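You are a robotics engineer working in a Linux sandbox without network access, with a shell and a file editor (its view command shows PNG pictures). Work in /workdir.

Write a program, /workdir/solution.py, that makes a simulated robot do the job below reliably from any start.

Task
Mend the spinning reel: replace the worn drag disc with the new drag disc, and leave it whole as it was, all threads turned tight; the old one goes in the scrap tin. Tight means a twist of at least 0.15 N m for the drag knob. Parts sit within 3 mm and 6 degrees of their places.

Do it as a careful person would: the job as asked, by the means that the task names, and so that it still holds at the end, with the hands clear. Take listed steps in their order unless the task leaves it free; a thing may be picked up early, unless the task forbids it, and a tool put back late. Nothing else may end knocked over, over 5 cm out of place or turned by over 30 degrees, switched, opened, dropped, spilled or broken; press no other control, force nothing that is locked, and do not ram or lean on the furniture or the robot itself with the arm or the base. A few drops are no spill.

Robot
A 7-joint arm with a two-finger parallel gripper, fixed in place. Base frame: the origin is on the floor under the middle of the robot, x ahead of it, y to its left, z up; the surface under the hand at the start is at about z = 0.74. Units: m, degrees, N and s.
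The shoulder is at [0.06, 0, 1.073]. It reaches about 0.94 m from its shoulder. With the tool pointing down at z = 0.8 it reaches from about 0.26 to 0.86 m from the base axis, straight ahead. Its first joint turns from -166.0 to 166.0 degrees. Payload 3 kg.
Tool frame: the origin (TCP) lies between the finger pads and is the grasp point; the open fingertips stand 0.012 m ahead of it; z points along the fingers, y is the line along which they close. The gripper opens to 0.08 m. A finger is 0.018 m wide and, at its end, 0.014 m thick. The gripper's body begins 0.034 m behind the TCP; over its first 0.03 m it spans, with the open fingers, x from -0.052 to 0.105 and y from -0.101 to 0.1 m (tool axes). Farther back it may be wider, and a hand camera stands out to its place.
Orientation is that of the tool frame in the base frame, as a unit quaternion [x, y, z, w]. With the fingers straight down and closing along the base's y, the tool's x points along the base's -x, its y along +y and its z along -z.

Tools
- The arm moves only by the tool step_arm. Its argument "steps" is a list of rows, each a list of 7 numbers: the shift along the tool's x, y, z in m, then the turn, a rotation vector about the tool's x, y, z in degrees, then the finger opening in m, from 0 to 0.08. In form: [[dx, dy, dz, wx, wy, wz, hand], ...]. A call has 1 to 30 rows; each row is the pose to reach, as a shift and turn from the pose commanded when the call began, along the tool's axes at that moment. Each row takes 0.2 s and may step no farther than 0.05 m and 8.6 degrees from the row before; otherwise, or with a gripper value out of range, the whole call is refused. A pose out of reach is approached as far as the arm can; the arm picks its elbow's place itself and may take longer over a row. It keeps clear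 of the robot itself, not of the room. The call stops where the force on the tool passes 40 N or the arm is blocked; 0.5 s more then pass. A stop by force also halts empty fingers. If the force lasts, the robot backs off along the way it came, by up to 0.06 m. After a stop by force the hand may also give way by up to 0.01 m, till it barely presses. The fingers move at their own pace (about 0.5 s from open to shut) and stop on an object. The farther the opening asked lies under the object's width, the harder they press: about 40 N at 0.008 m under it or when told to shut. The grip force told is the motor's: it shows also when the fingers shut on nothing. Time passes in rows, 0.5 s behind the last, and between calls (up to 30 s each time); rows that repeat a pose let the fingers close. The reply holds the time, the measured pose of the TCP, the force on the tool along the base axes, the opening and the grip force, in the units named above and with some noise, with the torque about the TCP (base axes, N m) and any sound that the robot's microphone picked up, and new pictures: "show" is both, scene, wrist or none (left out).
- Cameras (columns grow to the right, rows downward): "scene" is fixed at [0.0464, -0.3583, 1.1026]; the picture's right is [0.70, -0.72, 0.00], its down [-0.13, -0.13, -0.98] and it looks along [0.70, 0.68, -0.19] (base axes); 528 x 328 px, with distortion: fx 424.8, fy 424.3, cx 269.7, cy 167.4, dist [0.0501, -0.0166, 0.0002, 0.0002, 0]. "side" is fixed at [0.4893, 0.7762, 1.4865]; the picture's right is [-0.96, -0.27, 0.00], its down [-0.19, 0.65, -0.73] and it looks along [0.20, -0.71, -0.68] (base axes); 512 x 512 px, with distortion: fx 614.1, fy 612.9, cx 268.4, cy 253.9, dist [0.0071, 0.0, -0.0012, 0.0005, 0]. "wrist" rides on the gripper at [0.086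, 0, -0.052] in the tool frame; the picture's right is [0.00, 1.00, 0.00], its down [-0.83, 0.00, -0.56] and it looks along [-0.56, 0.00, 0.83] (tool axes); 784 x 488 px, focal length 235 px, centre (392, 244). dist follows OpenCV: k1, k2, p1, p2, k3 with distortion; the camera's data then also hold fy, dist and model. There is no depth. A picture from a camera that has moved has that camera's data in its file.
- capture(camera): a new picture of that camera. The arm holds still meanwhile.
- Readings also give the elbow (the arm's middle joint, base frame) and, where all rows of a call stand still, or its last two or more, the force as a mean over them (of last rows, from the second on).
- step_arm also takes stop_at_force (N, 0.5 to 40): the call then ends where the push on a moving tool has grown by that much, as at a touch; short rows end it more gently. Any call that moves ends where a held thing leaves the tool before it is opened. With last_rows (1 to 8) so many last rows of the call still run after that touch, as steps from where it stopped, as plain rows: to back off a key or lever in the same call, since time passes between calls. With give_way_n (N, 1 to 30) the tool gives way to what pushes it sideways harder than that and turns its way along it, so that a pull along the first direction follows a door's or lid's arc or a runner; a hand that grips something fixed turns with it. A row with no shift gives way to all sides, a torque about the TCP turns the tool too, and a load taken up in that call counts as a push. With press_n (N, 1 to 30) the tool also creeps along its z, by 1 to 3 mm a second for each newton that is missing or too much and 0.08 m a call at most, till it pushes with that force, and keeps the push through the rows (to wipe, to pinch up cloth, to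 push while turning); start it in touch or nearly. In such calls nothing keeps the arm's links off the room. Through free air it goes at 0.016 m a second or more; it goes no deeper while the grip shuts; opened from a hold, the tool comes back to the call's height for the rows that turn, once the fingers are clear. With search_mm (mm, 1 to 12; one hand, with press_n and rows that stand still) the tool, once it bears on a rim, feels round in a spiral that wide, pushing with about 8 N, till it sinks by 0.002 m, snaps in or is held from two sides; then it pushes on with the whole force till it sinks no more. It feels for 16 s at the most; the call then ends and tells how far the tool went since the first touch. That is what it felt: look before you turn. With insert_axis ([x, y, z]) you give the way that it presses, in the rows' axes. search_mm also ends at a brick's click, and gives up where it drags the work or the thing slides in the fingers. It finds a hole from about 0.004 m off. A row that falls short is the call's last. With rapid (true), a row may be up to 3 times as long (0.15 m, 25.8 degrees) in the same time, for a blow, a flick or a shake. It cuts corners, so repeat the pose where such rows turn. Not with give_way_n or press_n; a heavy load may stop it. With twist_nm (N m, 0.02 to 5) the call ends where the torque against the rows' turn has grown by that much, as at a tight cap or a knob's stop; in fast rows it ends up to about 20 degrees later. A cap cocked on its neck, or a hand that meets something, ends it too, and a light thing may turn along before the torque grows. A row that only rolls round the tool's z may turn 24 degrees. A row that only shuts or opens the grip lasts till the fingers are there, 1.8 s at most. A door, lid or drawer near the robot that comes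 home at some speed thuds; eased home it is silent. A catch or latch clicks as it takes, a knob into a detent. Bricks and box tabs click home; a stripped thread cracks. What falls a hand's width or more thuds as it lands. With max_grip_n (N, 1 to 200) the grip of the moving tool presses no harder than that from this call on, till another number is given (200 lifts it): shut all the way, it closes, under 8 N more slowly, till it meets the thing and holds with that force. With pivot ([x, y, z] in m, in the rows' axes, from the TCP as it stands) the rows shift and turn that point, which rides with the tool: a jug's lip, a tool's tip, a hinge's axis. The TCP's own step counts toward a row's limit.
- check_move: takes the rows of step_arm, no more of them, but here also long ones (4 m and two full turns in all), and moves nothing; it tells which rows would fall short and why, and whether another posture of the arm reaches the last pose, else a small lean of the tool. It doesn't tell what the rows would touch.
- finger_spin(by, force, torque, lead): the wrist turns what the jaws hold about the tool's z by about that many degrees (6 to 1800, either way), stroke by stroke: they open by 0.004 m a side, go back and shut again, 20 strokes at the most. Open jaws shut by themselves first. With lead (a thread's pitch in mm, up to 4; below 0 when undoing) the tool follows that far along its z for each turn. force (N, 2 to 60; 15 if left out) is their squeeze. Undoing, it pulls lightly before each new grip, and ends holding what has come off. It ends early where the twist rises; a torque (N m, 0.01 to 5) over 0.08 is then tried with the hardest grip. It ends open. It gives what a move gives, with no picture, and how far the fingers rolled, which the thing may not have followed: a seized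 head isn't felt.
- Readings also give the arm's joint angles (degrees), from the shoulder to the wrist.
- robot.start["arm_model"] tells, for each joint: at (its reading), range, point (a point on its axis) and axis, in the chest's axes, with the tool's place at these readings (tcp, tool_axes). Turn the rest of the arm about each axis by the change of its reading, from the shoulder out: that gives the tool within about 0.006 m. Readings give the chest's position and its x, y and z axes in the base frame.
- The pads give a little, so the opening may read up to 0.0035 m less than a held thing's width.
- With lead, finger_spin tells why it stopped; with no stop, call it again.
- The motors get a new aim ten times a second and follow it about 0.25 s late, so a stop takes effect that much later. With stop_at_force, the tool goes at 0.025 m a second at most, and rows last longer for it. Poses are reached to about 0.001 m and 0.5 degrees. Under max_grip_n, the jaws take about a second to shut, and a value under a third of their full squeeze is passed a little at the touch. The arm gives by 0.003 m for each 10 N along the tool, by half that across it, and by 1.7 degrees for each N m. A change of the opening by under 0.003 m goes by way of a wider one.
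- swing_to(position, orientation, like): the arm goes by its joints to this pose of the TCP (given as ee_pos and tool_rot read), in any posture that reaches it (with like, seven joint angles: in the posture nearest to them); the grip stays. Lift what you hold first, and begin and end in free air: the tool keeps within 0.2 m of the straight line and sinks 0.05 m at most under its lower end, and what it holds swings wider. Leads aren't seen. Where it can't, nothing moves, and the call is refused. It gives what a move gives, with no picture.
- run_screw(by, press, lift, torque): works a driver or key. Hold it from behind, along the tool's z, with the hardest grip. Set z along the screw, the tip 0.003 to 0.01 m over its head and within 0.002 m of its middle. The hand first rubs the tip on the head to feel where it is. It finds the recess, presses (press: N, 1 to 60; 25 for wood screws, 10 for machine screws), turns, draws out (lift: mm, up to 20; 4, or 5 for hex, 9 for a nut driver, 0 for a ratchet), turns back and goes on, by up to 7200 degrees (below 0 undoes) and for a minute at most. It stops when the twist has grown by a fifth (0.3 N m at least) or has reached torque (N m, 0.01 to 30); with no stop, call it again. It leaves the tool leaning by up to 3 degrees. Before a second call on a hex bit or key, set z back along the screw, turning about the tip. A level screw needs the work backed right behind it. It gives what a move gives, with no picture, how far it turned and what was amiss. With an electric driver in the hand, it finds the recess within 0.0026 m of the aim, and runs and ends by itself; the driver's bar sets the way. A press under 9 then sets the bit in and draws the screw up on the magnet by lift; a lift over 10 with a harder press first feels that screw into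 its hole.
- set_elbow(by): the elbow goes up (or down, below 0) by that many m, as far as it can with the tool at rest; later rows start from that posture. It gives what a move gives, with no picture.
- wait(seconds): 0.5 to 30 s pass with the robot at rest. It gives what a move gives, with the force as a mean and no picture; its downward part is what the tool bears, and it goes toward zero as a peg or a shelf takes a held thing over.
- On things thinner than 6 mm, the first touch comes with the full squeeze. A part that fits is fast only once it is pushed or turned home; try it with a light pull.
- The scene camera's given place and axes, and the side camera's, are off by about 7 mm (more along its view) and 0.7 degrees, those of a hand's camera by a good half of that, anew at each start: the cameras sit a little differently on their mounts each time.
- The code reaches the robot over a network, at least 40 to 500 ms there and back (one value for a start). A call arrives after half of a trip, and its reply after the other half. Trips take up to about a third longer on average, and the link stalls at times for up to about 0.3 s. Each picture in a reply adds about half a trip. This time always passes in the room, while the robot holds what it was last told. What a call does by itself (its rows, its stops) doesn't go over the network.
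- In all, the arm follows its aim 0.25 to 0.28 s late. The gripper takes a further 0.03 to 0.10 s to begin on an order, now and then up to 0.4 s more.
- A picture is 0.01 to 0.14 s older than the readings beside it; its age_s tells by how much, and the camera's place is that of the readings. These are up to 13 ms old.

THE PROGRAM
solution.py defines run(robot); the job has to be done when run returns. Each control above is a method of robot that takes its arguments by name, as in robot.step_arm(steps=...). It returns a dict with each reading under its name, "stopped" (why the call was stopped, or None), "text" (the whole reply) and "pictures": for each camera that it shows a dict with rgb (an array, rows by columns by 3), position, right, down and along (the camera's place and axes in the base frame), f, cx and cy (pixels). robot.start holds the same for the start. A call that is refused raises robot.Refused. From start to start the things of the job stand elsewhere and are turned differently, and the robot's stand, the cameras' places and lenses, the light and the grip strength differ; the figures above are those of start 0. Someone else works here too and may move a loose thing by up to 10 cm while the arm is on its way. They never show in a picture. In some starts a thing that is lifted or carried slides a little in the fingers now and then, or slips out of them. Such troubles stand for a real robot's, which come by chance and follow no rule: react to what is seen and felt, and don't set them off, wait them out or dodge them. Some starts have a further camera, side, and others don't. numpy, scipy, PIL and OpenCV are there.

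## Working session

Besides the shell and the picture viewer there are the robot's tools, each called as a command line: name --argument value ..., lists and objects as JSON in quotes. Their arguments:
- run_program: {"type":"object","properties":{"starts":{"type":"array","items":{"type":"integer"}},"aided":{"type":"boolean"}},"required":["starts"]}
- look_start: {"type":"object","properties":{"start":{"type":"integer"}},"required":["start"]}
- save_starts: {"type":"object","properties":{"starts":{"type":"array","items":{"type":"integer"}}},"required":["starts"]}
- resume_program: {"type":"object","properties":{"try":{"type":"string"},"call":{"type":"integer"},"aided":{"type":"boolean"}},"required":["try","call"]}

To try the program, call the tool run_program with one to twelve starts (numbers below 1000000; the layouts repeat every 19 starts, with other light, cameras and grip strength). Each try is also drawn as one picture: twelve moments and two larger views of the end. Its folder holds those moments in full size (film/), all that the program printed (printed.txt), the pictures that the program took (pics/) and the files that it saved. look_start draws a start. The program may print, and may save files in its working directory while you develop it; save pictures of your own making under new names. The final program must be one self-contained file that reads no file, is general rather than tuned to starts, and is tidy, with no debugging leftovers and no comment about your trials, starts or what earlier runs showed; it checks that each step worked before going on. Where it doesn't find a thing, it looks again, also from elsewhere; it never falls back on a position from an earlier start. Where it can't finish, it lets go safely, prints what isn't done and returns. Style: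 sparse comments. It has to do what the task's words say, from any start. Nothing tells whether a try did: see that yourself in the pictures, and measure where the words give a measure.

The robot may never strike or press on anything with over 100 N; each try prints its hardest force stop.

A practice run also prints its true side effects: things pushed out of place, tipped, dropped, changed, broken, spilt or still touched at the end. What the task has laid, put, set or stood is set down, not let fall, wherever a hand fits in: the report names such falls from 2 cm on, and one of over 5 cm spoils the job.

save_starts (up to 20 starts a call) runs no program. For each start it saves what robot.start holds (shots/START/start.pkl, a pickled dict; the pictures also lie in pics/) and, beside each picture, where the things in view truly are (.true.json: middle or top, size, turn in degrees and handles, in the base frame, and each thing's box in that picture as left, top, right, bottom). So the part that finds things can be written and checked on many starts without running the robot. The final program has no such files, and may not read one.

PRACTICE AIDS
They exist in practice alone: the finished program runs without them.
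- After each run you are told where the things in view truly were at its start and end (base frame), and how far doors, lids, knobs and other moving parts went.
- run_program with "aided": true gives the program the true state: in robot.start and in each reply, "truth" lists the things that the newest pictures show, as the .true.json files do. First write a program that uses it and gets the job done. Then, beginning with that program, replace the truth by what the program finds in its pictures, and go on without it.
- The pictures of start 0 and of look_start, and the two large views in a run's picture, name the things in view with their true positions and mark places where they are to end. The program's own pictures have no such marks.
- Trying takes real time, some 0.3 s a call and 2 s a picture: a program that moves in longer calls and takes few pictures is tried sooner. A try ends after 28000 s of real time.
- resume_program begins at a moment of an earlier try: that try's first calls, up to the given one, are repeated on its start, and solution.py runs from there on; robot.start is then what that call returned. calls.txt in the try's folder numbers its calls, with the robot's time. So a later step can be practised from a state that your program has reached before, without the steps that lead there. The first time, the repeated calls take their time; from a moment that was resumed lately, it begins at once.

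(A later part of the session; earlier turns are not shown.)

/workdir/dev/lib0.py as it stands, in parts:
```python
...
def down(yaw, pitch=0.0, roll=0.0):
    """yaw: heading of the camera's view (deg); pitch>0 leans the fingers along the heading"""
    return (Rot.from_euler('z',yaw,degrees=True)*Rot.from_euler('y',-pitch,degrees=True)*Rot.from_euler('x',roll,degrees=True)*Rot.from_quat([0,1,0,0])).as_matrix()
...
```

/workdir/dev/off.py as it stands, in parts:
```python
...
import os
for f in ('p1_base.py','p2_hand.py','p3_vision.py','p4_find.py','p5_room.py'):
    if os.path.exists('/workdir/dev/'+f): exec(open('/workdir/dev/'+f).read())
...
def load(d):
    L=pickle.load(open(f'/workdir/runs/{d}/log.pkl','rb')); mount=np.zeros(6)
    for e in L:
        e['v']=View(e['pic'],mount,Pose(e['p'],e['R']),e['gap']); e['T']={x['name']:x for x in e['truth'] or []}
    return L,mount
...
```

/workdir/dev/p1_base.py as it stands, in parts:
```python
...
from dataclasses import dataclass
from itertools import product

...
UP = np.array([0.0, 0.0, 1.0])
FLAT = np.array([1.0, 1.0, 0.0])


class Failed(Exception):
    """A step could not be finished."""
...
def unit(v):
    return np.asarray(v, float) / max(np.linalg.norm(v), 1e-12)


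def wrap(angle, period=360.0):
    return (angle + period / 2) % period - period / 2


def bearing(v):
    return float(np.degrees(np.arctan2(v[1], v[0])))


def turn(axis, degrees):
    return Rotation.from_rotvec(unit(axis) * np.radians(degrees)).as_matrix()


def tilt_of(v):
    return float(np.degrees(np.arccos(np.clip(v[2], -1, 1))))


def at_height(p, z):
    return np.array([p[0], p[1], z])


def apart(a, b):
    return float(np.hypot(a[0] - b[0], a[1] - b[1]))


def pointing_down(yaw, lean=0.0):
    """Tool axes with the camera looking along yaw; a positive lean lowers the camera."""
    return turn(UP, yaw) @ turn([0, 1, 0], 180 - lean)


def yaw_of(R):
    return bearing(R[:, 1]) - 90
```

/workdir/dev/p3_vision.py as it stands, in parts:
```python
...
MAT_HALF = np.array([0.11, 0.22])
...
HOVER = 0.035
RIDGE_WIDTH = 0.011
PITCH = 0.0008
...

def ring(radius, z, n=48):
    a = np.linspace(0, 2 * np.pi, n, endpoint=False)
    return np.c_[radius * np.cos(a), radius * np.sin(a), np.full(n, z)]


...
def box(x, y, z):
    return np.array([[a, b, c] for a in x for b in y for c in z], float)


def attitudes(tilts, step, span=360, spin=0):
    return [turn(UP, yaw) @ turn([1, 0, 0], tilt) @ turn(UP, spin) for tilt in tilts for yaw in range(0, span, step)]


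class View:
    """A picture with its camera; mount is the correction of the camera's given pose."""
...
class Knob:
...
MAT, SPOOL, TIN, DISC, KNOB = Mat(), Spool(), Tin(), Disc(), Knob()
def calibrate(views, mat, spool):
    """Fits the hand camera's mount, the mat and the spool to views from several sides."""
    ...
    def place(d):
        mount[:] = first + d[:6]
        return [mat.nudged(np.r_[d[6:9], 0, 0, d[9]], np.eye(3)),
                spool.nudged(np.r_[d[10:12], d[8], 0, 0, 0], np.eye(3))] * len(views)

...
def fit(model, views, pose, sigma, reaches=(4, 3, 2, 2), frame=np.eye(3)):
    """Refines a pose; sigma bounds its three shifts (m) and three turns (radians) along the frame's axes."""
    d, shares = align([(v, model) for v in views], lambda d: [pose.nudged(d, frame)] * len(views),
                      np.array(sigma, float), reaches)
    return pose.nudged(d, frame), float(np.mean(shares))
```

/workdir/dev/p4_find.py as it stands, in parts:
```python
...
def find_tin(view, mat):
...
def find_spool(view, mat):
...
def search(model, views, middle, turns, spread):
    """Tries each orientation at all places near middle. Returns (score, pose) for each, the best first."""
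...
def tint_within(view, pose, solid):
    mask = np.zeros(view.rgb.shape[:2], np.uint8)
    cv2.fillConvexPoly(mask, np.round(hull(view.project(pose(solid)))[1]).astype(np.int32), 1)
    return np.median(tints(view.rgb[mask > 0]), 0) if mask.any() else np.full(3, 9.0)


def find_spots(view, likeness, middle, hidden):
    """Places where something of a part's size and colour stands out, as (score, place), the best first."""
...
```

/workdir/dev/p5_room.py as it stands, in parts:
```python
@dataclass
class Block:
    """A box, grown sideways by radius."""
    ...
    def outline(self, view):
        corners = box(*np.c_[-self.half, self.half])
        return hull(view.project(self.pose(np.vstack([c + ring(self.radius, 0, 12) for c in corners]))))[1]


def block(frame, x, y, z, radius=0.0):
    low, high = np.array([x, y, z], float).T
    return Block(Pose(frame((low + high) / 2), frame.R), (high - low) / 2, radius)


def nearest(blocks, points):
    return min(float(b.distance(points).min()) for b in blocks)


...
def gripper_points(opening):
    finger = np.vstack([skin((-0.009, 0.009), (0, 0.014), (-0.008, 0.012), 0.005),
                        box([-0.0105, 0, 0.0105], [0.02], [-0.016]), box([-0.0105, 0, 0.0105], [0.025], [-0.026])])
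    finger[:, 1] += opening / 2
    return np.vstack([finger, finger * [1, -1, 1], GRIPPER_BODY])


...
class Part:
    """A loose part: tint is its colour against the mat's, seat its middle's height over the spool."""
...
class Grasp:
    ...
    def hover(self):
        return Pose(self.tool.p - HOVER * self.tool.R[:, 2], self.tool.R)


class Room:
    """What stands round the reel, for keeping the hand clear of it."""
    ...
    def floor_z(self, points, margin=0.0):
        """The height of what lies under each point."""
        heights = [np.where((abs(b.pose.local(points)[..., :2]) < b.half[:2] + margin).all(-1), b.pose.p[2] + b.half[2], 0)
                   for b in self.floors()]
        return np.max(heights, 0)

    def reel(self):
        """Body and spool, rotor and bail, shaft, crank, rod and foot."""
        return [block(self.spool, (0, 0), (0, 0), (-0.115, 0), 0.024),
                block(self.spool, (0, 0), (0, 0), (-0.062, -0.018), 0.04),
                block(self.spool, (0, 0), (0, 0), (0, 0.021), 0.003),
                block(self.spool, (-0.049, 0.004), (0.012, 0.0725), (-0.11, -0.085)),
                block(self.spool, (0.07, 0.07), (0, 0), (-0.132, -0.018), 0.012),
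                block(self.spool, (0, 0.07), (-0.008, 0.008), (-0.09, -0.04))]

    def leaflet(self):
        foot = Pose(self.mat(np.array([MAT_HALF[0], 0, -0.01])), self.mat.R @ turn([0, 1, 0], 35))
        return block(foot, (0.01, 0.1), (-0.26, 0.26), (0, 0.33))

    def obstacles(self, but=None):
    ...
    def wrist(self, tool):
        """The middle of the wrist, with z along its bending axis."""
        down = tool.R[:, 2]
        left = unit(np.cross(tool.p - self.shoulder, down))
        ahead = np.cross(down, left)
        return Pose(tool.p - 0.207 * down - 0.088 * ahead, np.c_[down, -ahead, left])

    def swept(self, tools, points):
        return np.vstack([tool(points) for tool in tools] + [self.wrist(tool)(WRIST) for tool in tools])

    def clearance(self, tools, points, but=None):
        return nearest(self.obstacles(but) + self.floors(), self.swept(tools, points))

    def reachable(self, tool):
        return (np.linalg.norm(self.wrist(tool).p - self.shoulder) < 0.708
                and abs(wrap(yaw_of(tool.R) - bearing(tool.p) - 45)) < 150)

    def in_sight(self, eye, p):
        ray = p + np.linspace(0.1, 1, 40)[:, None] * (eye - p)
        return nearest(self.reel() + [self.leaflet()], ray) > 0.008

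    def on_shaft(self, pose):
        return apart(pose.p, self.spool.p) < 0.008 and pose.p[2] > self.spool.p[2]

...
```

View /tmp/a.png

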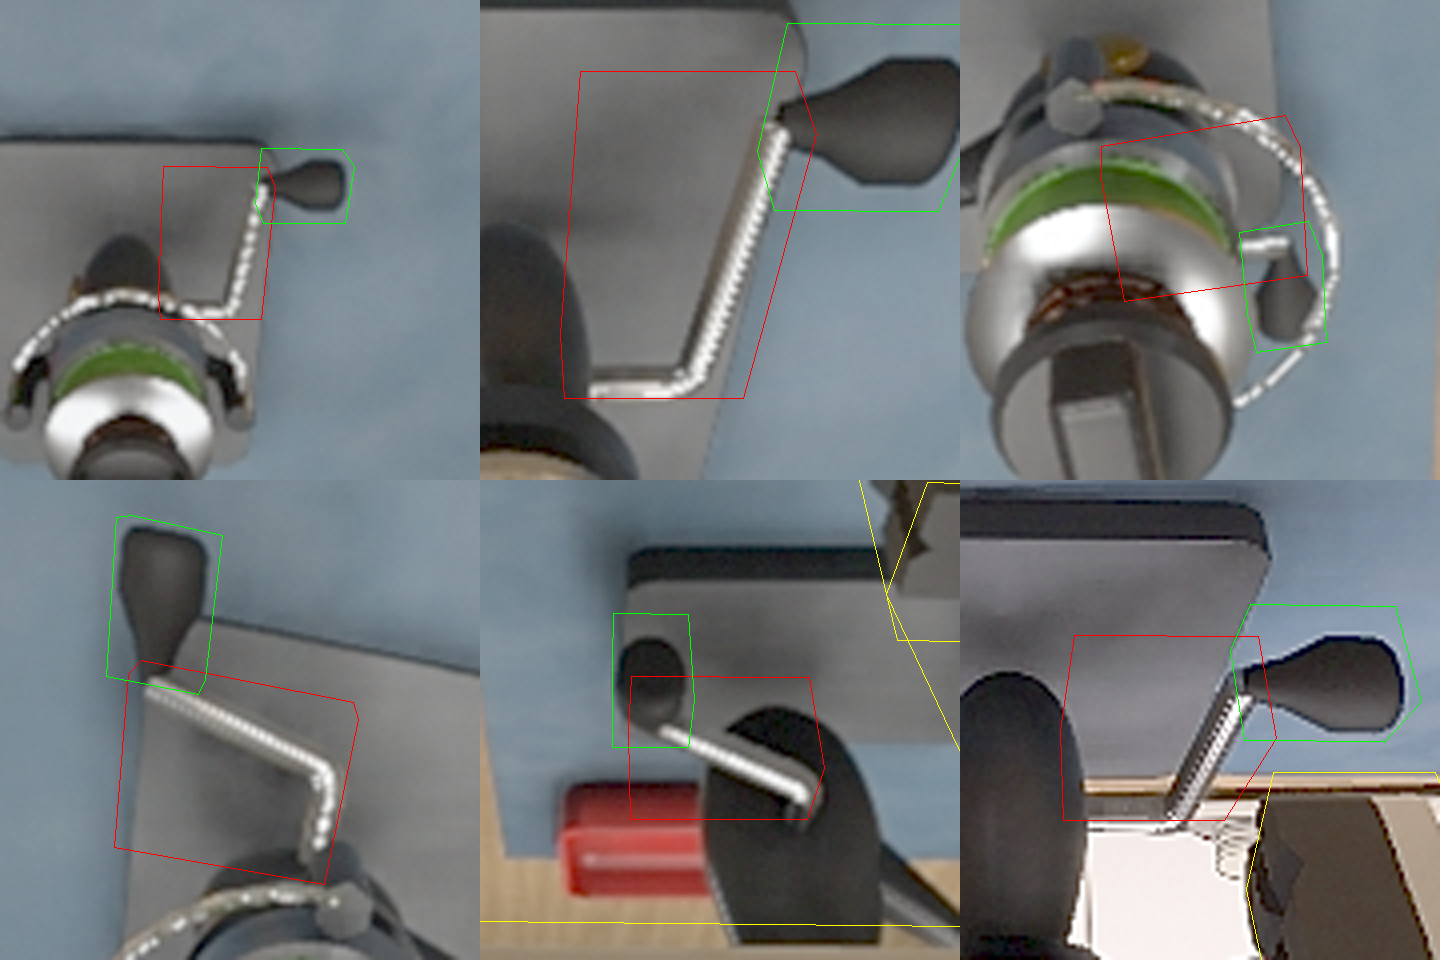

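```bash
cd /workdir/dev; python3 - <<'E'
s=open('p5_room.py').read()
s=s.replace('''                block(self.spool, (-0.049, 0.004), (0.012, 0.0725), (-0.11, -0.085)),
''','''                block(self.spool, (-0.044, 0.003), (0.012, 0.047), (-0.106, -0.088)),
                block(self.spool, (-0.049, -0.032), (0.045, 0.0725), (-0.11, -0.094)),
''')
open('p5_room.py','w').write(s)
E
cat > p2_hand.py <<'E'
@dataclass
class Pose:
    p: np.ndarray
    R: np.ndarray

    def __call__(self, points):
        return points @ self.R.T + self.p

    def __matmul__(self, other):
        return Pose(self(other.p), self.R @ other.R)

    def local(self, points):
        return (points - self.p) @ self.R

    def relative(self, other):
        return Pose(self.local(other.p), self.R.T @ other.R)

    def shifted(self, shift):
        return Pose(self.p + shift, self.R)

    def nudged(self, d, frame):
        return Pose(self.p + frame @ d[:3], Rotation.from_rotvec(frame @ d[3:6]).as_matrix() @ self.R)


class Path:
    """The straight way between two tool poses, turning so that the last joint stays in its range."""

    def __init__(self, start, end):
        self.start, self.end = start, end
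        self.spin = wrist_angle(end) - wrist_angle(start) + wrap(bearing(end.p) - bearing(start.p))
        self.rest = Rotation.from_matrix((turn(UP, self.spin) @ start.R).T @ end.R).as_rotvec()
        self.length = np.linalg.norm(end.p - start.p)
        self.angle = np.hypot(self.spin, np.degrees(np.linalg.norm(self.rest)))

    def at(self, share):
        R = turn(UP, self.spin * share) @ self.start.R @ Rotation.from_rotvec(self.rest * share).as_matrix()
        return Pose(self.start.p + share * (self.end.p - self.start.p), R)

    def samples(self):
        count = int(max(self.length / 0.012, self.angle / 6)) + 1
        return [self.at(s) for s in np.linspace(0, 1, count + 1)[1:]]


class Hand:
    """Moves the tool by absolute poses and keeps track of the pose last commanded."""

    def __init__(self, robot):
        self.robot = robot
        self.opening = 0.08
        self.holding = False
        self.read(robot.start)
        self.aim = self.pose

    def read(self, reply):
        self.pose = Pose(np.array(reply["ee_pos"], float), Rotation.from_quat(reply["tool_rot"]).as_matrix())
        self.gap = reply["finger_gap"]
        self.force = np.array(reply.get("mean force", reply["force"]), float)
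        self.torque = np.array(reply["wrist_torque"], float)

    def run_rows(self, rows, free=False, **options):
        """Returns why the call stopped, or None."""
        reply = self.robot.step_arm(steps=[[*np.round(row, 6).tolist(), self.opening] for row in rows], **options)
        self.read(reply)
        stopped = reply["stopped"]
        aim = self.aim.nudged(np.r_[rows[-1][:3], np.radians(rows[-1][3:])], self.aim.R)
        if stopped or "press_n" in options or np.linalg.norm(self.pose.p - aim.p) > 0.006:
            aim = self.pose
        elif free:
            aim = Path(aim, self.pose).at(0.4)
        self.aim = aim
        if self.holding and (self.gap < 0.004 or "left the tool" in (stopped or "")):
            self.holding = False
            raise Slipped
        return stopped

    def move(self, goal, step=0.04, **options):
        """A straight move; a fast one eases in and out."""
        path = Path(self.aim, goal)
        count = int(np.ceil(max(path.length / step, path.angle / 7.5, 1)))
        if count > (22 if step > 0.003 else 29):
            return self.move(path.at(0.5), step, **options) or self.move(goal, step, **options)
        shares = np.cumsum(np.convolve(np.ones(count), np.hanning(6)[1:-1] if step > 0.003 else [1]))
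        steps = [self.aim.relative(path.at(s / shares[-1])) for s in shares]
        rows = [np.r_[s.p, Rotation.from_matrix(s.R).as_rotvec(degrees=True)] for s in steps]
        return self.run_rows(rows + rows[-1:], free=True, **options)

    def rise(self, height, step=0.04, **options):
        return self.move(self.aim.shifted(height * UP), step, **options)

    def roll(self, degrees, rate, pitch=0.0, **options):
        """Turns anticlockwise, seen from above, and follows a right-hand thread."""
        angles = np.linspace(0, degrees, int(np.ceil(abs(degrees) / rate)) + 1)[1:]
        return self.run_rows([np.array([0, 0, -pitch * a / 360, 0, 0, -a]) for a in angles], **options)

    def stay(self, rows=3, **options):
        return self.run_rows([np.zeros(6)] * rows, **options)

    def open(self, opening):
        self.opening, self.holding = opening, False
        self.stay()

    def grip(self, width):
        """Shuts the fingers; tells whether they hold something that wide."""
        self.opening = 0.0
        self.stay(4)
        self.holding = -0.004 < self.gap - width < 0.0025
        return self.holding


E
python3 - <<'E'
s=open('/workdir/dev/p3_vision.py').read()
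a=s.index('@dataclass\nclass Pose'); b=s.index('def ring(')
consts=s[:a]; s=s[b:]
open('/workdir/dev/p3_vision.py','w').write(s)
t=open('/workdir/dev/p1_base.py').read()
t=t.replace('FLAT = np.array([1.0, 1.0, 0.0])\n','FLAT = np.array([1.0, 1.0, 0.0])\n'+consts.rstrip()+'\n')
t=t.rstrip()+'''


def wrist_angle(tool):
    """How far the last joint is from the middle of its range."""
    return wrap(yaw_of(tool.R) - bearing(tool.p) - 45)


'''
open('/workdir/dev/p1_base.py','w').write(t)
s=open('/workdir/dev/p5_room.py').read()
s=s.replace('''        return (np.linalg.norm(self.wrist(tool).p - self.shoulder) < 0.708
                and abs(wrap(yaw_of(tool.R) - bearing(tool.p) - 45)) < 150)
''','''        return np.linalg.norm(self.wrist(tool).p - self.shoulder) < 0.708 and abs(wrist_angle(tool)) < 150
''')
open('/workdir/dev/p5_room.py','w').write(s)
E
cat > p6_job.py <<'E'
class Worker:
    """Looks, travels, picks up and sets down."""

    def __init__(self, robot):
        self.robot, self.hand = robot, Hand(robot)
        self.mount = np.zeros(6)
        self.knob = Part("drag knob", KNOB, (0.5, -0.02, -1.0), 0.023)
        self.worn = Part("worn disc", DISC, (1.15, -0.12, -0.6), 0.006)
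        self.new = Part("new disc", DISC, (0.5, 0.0, 0.5), 0.006)
        self.room = self.mat_tint = None
        self.load = self.held = None

    def look(self):
        picture = self.robot.capture(camera="wrist")["pictures"]["wrist"]
        return View(picture, self.mount, self.hand.pose, self.hand.gap)

    def look_from(self, tool):
        self.travel(tool)
        return self.look()

    def hand_points(self):
        points = gripper_points(max(self.hand.gap, self.hand.opening))
        return np.vstack([points, self.held(self.load.points[::3])]) if self.hand.holding else points

    def route(self, goal):
        """Waypoints of the shortest way that keeps clear; at worst it leads over everything."""
        start, room, points = self.hand.aim, self.room, self.hand_points()
        needed = min(0.02, 0.9 * room.clearance([start], points), 0.9 * room.clearance([goal], points))

        def over(share, R):
            p = start.p + share * (goal.p - start.p)
            return Pose(at_height(p, max(p[2], room.travel_z)), R)

        def backed(tool):
            return tool.shifted(tool.R[:, 2] * max(room.travel_z - tool.p[2], 0) / tool.R[2, 2])

        descending = start.p[2] > goal.p[2]
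        ways = [[]] + [[over(s, goal.R) if descending else over(1 - s, start.R)] for s in (0.3, 0.6, 1)]
        ways += [[over(0, start.R), over(1, goal.R)], [over(0, start.R), backed(goal)], [backed(start), over(1, goal.R)]]
        for way in ways:
            stops = [start, *way, goal]
            paths = [Path(a, b) for a, b in zip(stops, stops[1:])]
            if all(room.clearance(path.samples(), points) >= needed for path in paths):
                return stops[1:]
        return [backed(start), backed(goal), goal]

    def travel(self, goal):
        for stop in self.route(goal) if self.room else [goal]:
            path = Path(self.hand.aim, stop)
            if (path.length > 0.001 or path.angle > 0.5) and self.hand.move(stop):
                raise Blocked

    def find_mat(self):
        start = self.robot.start
        views = (View(start["pictures"][name]) for name in ("wrist", "scene", "side") if name in start["pictures"])
        sweep = (self.look_from(Pose(turn(UP, a) @ [0.45, 0, 1.15], pointing_down(a))) for a in (0, 45, -45, 90, -90))
        for view in chain(views, sweep):
            mat = find_mat(view)
            if mat:
                yield mat

    def survey(self):
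        """Finds the mat and the reel and learns how the hand camera sits."""
        for rough in self.find_mat():
            heading, ahead = bearing(rough.R[:, 0]), rough.R[:, 0]
            self.mount[:] = 0
            views = [self.look_from(Pose(rough.p - 0.075 * ahead + 0.3 * UP, pointing_down(heading)))]
            mat = find_mat(views[0])
            spool = mat and find_spool(views[0], mat)
            if not spool:
                continue
            for back, up, yaw, lean in ((0.02, 0.06, 0, 25), (0, 0.07, 80, 0), (0, 0.07, -80, 0), (0, 0.07, 0, 0)):
                views.append(self.look_from(Pose(spool.p - back * ahead + up * UP, pointing_down(heading + yaw, lean))))
            mat, spool, share = calibrate(views, mat, spool)
            if share > 0.6:
                shoulder = np.add(self.robot.start["chest position"], self.robot.start["arm_model"]["point"][1])
                self.room = Room(shoulder, mat, Pose(spool.p, mat.R), [self.knob, self.worn, self.new])
                self.mat_tint = tint_within(views[0], mat, box(*np.c_[-MAT_HALF, MAT_HALF], [0]))
                self.room.tin = find_tin(views[0], mat)
                return views
        raise Failed("the reel was not found")

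    def overviews(self):
        """Pictures of the whole place, from one side after the other."""
        for ahead, left, yaw in ((-0.08, 0, 0), (-0.06, 0.12, -50), (-0.06, -0.12, 50), (-0.25, 0, 0),
                                 (0, 0.1, -100), (0, -0.1, 100), (-0.18, 0.25, 0), (-0.18, -0.25, 0)):
            tool = Pose(self.room.mat(np.array([ahead, left, 0.28])), pointing_down(self.room.heading + yaw))
            if self.room.reachable(tool):
                yield self.look_from(tool)

    def locate_spool(self, view):
        spool, share = fit(SPOOL, [view], self.room.spool, (0.002, 0.002, 1e-5, 1e-5, 1e-5, 1e-5))
        if share < 0.5:
            views = self.overviews()
            guesses = (find_spool(view, self.room.mat) for view in views)
            spool = next((guess for guess in guesses if guess), None)
            if not spool:
                raise Failed("the reel was lost from sight")
            views = [self.look_from(Pose(spool.p + 0.07 * UP, pointing_down(self.room.heading + a))) for a in (50, 0)]
            spool, _ = fit(SPOOL, views, spool, (0.004, 0.004, 1e-5, 1e-5, 1e-5, 1e-5), (8, 5, 3, 2))
        for part in self.room.parts:
            if part.pose and self.room.on_shaft(part.pose):
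                part.pose = part.pose.shifted(spool.p - self.room.spool.p)
        self.room.spool = spool
        return share >= 0.5

    def locate_tin(self):
        for view in self.overviews():
            tin = find_tin(view, self.room.mat)
            if tin:
                self.room.tin = tin
                return
        raise Failed("the scrap tin was not found")

    def likeness(self, part, tint):
        off = (tint - self.mat_tint - part.tint) / [0.3, 0.12, 0.8]
        return np.exp(-0.5 * (off ** 2).sum(-1))

    def viewpoints(self, p):
        """Two tool poses that see a place well, from different sides."""
        room, points, options = self.room, self.hand_points(), []
        for yaw in room.heading + np.arange(-90, 181, 30):
            for height in (p[2] + 0.08, p[2] + 0.13, room.travel_z):
                tool = Pose(at_height(p, height) - 0.02 * turn(UP, yaw)[:, 0], pointing_down(yaw))
                if not room.reachable(tool):
                    tool = Pose(tool.p - 0.07 * unit(p * FLAT), tool.R)
                if room.reachable(tool) and room.clearance([tool], points) > 0.02:
                    if room.in_sight(tool(CAMERA), p):
                        options.append((height + 1e-4 * abs(wrap(yaw - room.heading)), yaw, tool))
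                    break
        pairs = [(a[0] + b[0] + 5e-4 * abs(abs(a[1] - b[1]) - 60), a[2], b[2]) for a, b in combinations(options, 2)]
        return min(pairs, key=lambda pair: pair[0])[1:] if pairs else []

    def recognise(self, part, views, p):
        """The part's pose if it lies near p, from pictures taken from different sides."""
        model, fits = part.model, []
        for _, pose in search(model, views, p, model.rests, [0.016, 0.016, 0.011])[:5]:
            pose = search(model, views, pose.p, [pose.R], [0.004] * 3)[0][1]
            fits.append(fit(model, views, pose, [0.002] * 3 + [0.15] * 3))
        pose, share = max(fits, key=lambda f: f[1])
        tint = np.mean([tint_within(view, pose, part.points) for view in views], 0)
        rivals = [other for other in self.room.parts if other is not part and other.model is model]
        if share < 0.4 or self.likeness(part, tint) < max([0.1] + [self.likeness(other, tint) for other in rivals]):
            return None
        return self.rested(part, pose)

    def rested(self, part, pose):
        """Stands a nearly upright part exactly on what lies under it."""
        R = pose.R @ np.diag([1, -1, -1]) if part.model is DISC and pose.R[2, 2] < 0 else pose.R
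        z = self.room.floor_z(pose.p) + part.model.height / 2
        if self.room.on_shaft(pose):
            z = self.room.spool.p[2] + part.seat
        if tilt_of(R[:, 2]) < 7 and abs(pose.p[2] - z) < 0.002:
            return Pose(at_height(pose.p, z), turn(UP, bearing(R[:, 0])))
        return Pose(pose.p, R)

    def leads(self, part, last):
        """Places where the part may be, the likeliest first."""
        room = self.room
        if last:
            yield last.p
        tried = []
        for view in self.overviews():
            hidden = [b.outline(view) for b in room.reel() + [room.leaflet()]]
            spots = find_spots(view, lambda tint: self.likeness(part, tint), room.mat.p + 0.003 * UP, hidden)
            others = [other.pose.p for other in room.parts if other.pose and other.model is not part.model]
            fresh = [p for _, p in spots if all(apart(p, q) > 0.015 for q in tried + others)]
            for p in fresh[:2]:
                tried.append(p)
                yield p
            if part is not self.new or len(tried) > 1:
                if not any(apart(room.spool.p, q) < 0.001 for q in tried):
                    tried.append(room.spool.p)
                    yield room.spool.p + (part.seat + 0.006) * UP

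    def locate(self, part):
        last, part.pose = part.pose, None
        for p in chain(self.leads(part, last), self.leads(part, None)):
            views = [self.look_from(tool) for tool in self.viewpoints(p)]
            part.pose = self.recognise(part, views, p) if views else None
            if part.pose:
                return
        raise Failed(f"the {part.name} was not found")

    def still_there(self, part):
        """Looks again from close by and corrects the part's place."""
        view = self.look()
        pose = search(part.model, [view], part.pose.p, [part.pose.R], [0.004, 0.004, 0])[0][1]
        lean = 1e-5 if part.upright else 0.05
        pose, share = fit(part.model, [view], pose, (0.002, 0.002, 0.0002, lean, lean, 0.1))
        if share > 0.33:
            part.pose = pose
        return share > 0.33

    def take(self, part, grasp):
        """Goes to a located part and shuts the fingers on it; tells whether that worked."""
        hand, planned = self.hand, part.pose
        hand.opening = grasp.opening
        self.travel(grasp.hover)
        for stage in range(3):
            if not self.still_there(part):
                break
            twist = wrap(bearing(part.pose.R[:, 0]) - bearing(planned.R[:, 0]), 180) * (grasp.width == RIDGE_WIDTH)
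            goal = Pose(grasp.tool.p + (part.pose.p - planned.p) * FLAT, turn(UP, twist) @ grasp.tool.R)
            if stage and apart(goal.p, hand.pose.p) < 0.0006 * stage:
                self.load, self.held = part, hand.pose.relative(part.pose)
                self.held.p[1] = 0
                if hand.grip(grasp.width):
                    part.pose = None
                    return True
                hand.open(grasp.opening)
                break
            if hand.move(goal, 0.003, stop_at_force=4):
                break
        hand.move(grasp.hover, 0.01)
        return False

    def measure_held(self, view):
        """Updates where the load sits in the fingers; it slides mostly along them."""
        tool, model = view.tool, self.load.model
        pose = tool @ self.held
        slides = [fit(model, [view], pose.shifted(d * tool.R[:, 2]), (0.0004, 0.0003, 0.002, 0.01, 0.02, 0.02),
                      (3, 2, 2), tool.R) for d in (0, 0.003, 0.006)]
        pose, share = max(slides, key=lambda f: f[1])
        if share > 0.3:
            self.held = tool.relative(pose)
        return share > 0.3

    def pick(self, part):
        """Ends with the part upright in a hand that points straight down."""
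        for _ in range(8):
            self.locate(part)
            grasp = self.room.grasp(part)
            if not grasp:
                raise Failed(f"the {part.name} lies where the fingers cannot take it")
            start = part.pose
            if not self.take(part, grasp):
                continue
            if self.room.on_shaft(start):
                self.hand.rise(0.027, 0.002, stop_at_force=5)
            else:
                self.hand.move(self.hand.aim.shifted(grasp.hover.p - grasp.tool.p), 0.01)
            if grasp.straight:
                return
            self.set_down(part, grasp.release)
        raise Failed(f"the {part.name} could not be picked up")

    def resting_pose(self, p, R):
        """The tool pose at which the load, with its middle over p, touches what lies there."""
        tool = Pose(p - R @ self.held.p, R)
        return tool.shifted((self.room.floor_z(p) - (tool @ self.held)(self.load.points)[:, 2].min()) * UP)

    def lower_and_release(self, part, rest, opening):
        """Feels the load down from over its place and lets go; tells whether it got that far."""
        hand = self.hand
        body = rest(gripper_points(opening))
        deepest = max((self.room.floor_z(body) + 0.001 - body[:, 2]).max(), -0.003)
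        hand.move(rest.shifted(0.012 * UP), 0.004, stop_at_force=4)
        hand.move(rest.shifted(deepest * UP), 0.001, stop_at_force=2.5)
        arrived = hand.pose.p[2] < rest.p[2] + max(deepest, 0) + 0.007
        if arrived:
            part.pose = hand.pose @ self.held
            hand.open(opening)
        hand.move(hand.aim.shifted(-HOVER * hand.aim.R[:, 2]), 0.01)
        return arrived

    def set_down(self, part, R):
        """Sets the load on a free place of the table in front of the mat."""
        room, options = self.room, []
        opening = self.hand.gap + 0.018
        points = gripper_points(opening + 0.02)
        others = [other.pose.p for other in room.parts if other.pose] + ([room.tin.p] if room.tin else [])
        for ahead, left, spin in product((-0.18, -0.22), np.arange(-0.15, 0.16, 0.05), range(0, 360, 45)):
            p = room.mat(np.array([ahead, left, 0]))
            rest = self.resting_pose(p, turn(UP, spin) @ R)
            if room.reachable(rest) and all(apart(p, q) > 0.09 for q in others):
                path = Path(self.hand.aim, rest)
                options.append((path.length + 5e-4 * path.angle, rest))
        tried = []
        for _, rest in sorted(options, key=lambda option: option[0]):
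            over = rest.shifted(0.025 * UP)
            if any(apart(rest.p, q) < 0.06 for q in tried) or nearest(room.obstacles(), room.swept([rest], points)) < 0.02:
                continue
            self.travel(over)
            if self.lower_and_release(part, rest, opening):
                return
            tried.append(rest.p)
        raise Failed(f"there is no free place for the {part.name}")


class Mender(Worker):
    """The steps of the job."""

    def __init__(self, robot):
        super().__init__(robot)
        self.ridge_yaw = 0.0
        self.thread_angle = 0.0

    def seat_of(self, part):
        return self.room.spool.p + part.seat * UP

    def over_reel(self, yaw=None):
        yaw = self.room.heading if yaw is None else yaw
        return Pose(at_height(self.room.spool.p, self.room.travel_z), pointing_down(yaw))

    def find_knob_on_reel(self, views):
        for _ in range(3):
            _, pose = search(KNOB, views, self.seat_of(self.knob), attitudes([0], 10, 180), [0.001, 0.001, 0.006])[0]
            pose, share = fit(KNOB, views, pose, (0.0005, 0.0005, 0.002, 1e-5, 1e-5, 0.1))
            if share > 0.4:
                self.knob.pose = pose
                return
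            self.locate_spool(self.look_from(self.over_reel()))
            views = [self.look_from(self.over_reel(self.room.heading + a)) for a in (45, -45)]
        raise Failed("the drag knob was not found on the reel")

    def look_round(self):
        views = self.survey()
        self.find_knob_on_reel(views[1:])
        self.ridge_yaw = bearing(self.knob.pose.R[:, 0])
        self.worn.pose = Pose(self.seat_of(self.worn), np.eye(3))
        if not self.room.tin:
            self.locate_tin()
        self.locate(self.new)

    def grip_ridge(self, low, high):
        """Grips the mounted knob, with the wrist's angle between low and high."""
        hand, knob = self.hand, self.knob.pose
        tool = Pose(at_height(self.room.spool.p, knob.p[2] + 0.0115), pointing_down(bearing(knob.R[:, 0])))
        if not low <= wrist_angle(tool) < high:
            tool.R = turn(UP, 180) @ tool.R
        hand.opening = 0.046
        if np.linalg.norm(tool.p - hand.aim.p) > 0.008:
            self.travel(tool.shifted(0.03 * UP))
            if not self.locate_spool(self.look()):
                return self.grip_ridge(low, high)
            tool.p = at_height(self.room.spool.p, tool.p[2])
            if hand.move(tool, 0.003, stop_at_force=4):
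                raise Blocked
        else:
            hand.roll(wrist_angle(tool) - wrist_angle(hand.aim), 23)
            hand.move(tool, 0.001)
        self.load, self.held = self.knob, hand.pose.relative(Pose(at_height(tool.p, knob.p[2]), knob.R))
        if not hand.grip(RIDGE_WIDTH):
            raise Blocked

    def let_go_of_knob(self):
        pose = self.hand.pose @ self.held
        self.knob.pose = Pose(pose.p, turn(UP, yaw_of(self.hand.pose.R)))
        self.hand.open(0.046)

    def knob_is_fast(self):
        """A light pull; a knob that comes along is left raised."""
        hand, start = self.hand, self.hand.aim
        if hand.rise(0.005, 0.0004, stop_at_force=2) or hand.pose.p[2] < start.p[2] + 0.003:
            hand.move(start, 0.002)
            return True
        return False

    def unscrew_knob(self):
        hand = self.hand
        for _ in range(40):
            self.grip_ridge(-140, 40)
            stroke = min(55 - wrist_angle(hand.aim), 179) if wrist_angle(hand.aim) > -35 else 180
            hand.roll(stroke, 18 if self.thread_angle else 6, PITCH)
            if not self.knob_is_fast():
                self.knob.pose = None
                hand.rise(0.014, 0.003, stop_at_force=5)
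                return self.set_down(self.knob, hand.aim.R)
            self.thread_angle += stroke
            self.let_go_of_knob()
        raise Failed("the drag knob does not come off")


E
sed -i 's/^from itertools import product/from itertools import chain, combinations, product/' p1_base.py; cat p1_base.py | head -40
```

```text
"""Replace the worn drag disc of a spinning reel."""
from dataclasses import dataclass
from itertools import chain, combinations, product

import cv2
import numpy as np
from numpy.lib.stride_tricks import sliding_window_view
from scipy.ndimage import map_coordinates
from scipy.optimize import least_squares
from scipy.spatial import cKDTree
from scipy.spatial.transform import Rotation

UP = np.array([0.0, 0.0, 1.0])
FLAT = np.array([1.0, 1.0, 0.0])
MAT_Z = 0.75
MAT_HALF = np.array([0.11, 0.22])
SPOOL_RISE = 0.14
TIN_HALF, TIN_HEIGHT = 0.0425, 0.018
PAD = 80
HOVER = 0.035
RIDGE_WIDTH = 0.011
PITCH = 0.0008
LEANS = (-45, 26)
LEVEL_FIT = (0.004, 0.004, 1e-5, 1e-5, 1e-5, 0.05)


class Failed(Exception):
    """A step could not be finished."""


class Slipped(Exception):
    """The held part left the fingers."""


def unit(v):
    return np.asarray(v, float) / max(np.linalg.norm(v), 1e-12)


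def wrap(angle, period=360.0):
    return (angle + period / 2) % period - period / 2
```

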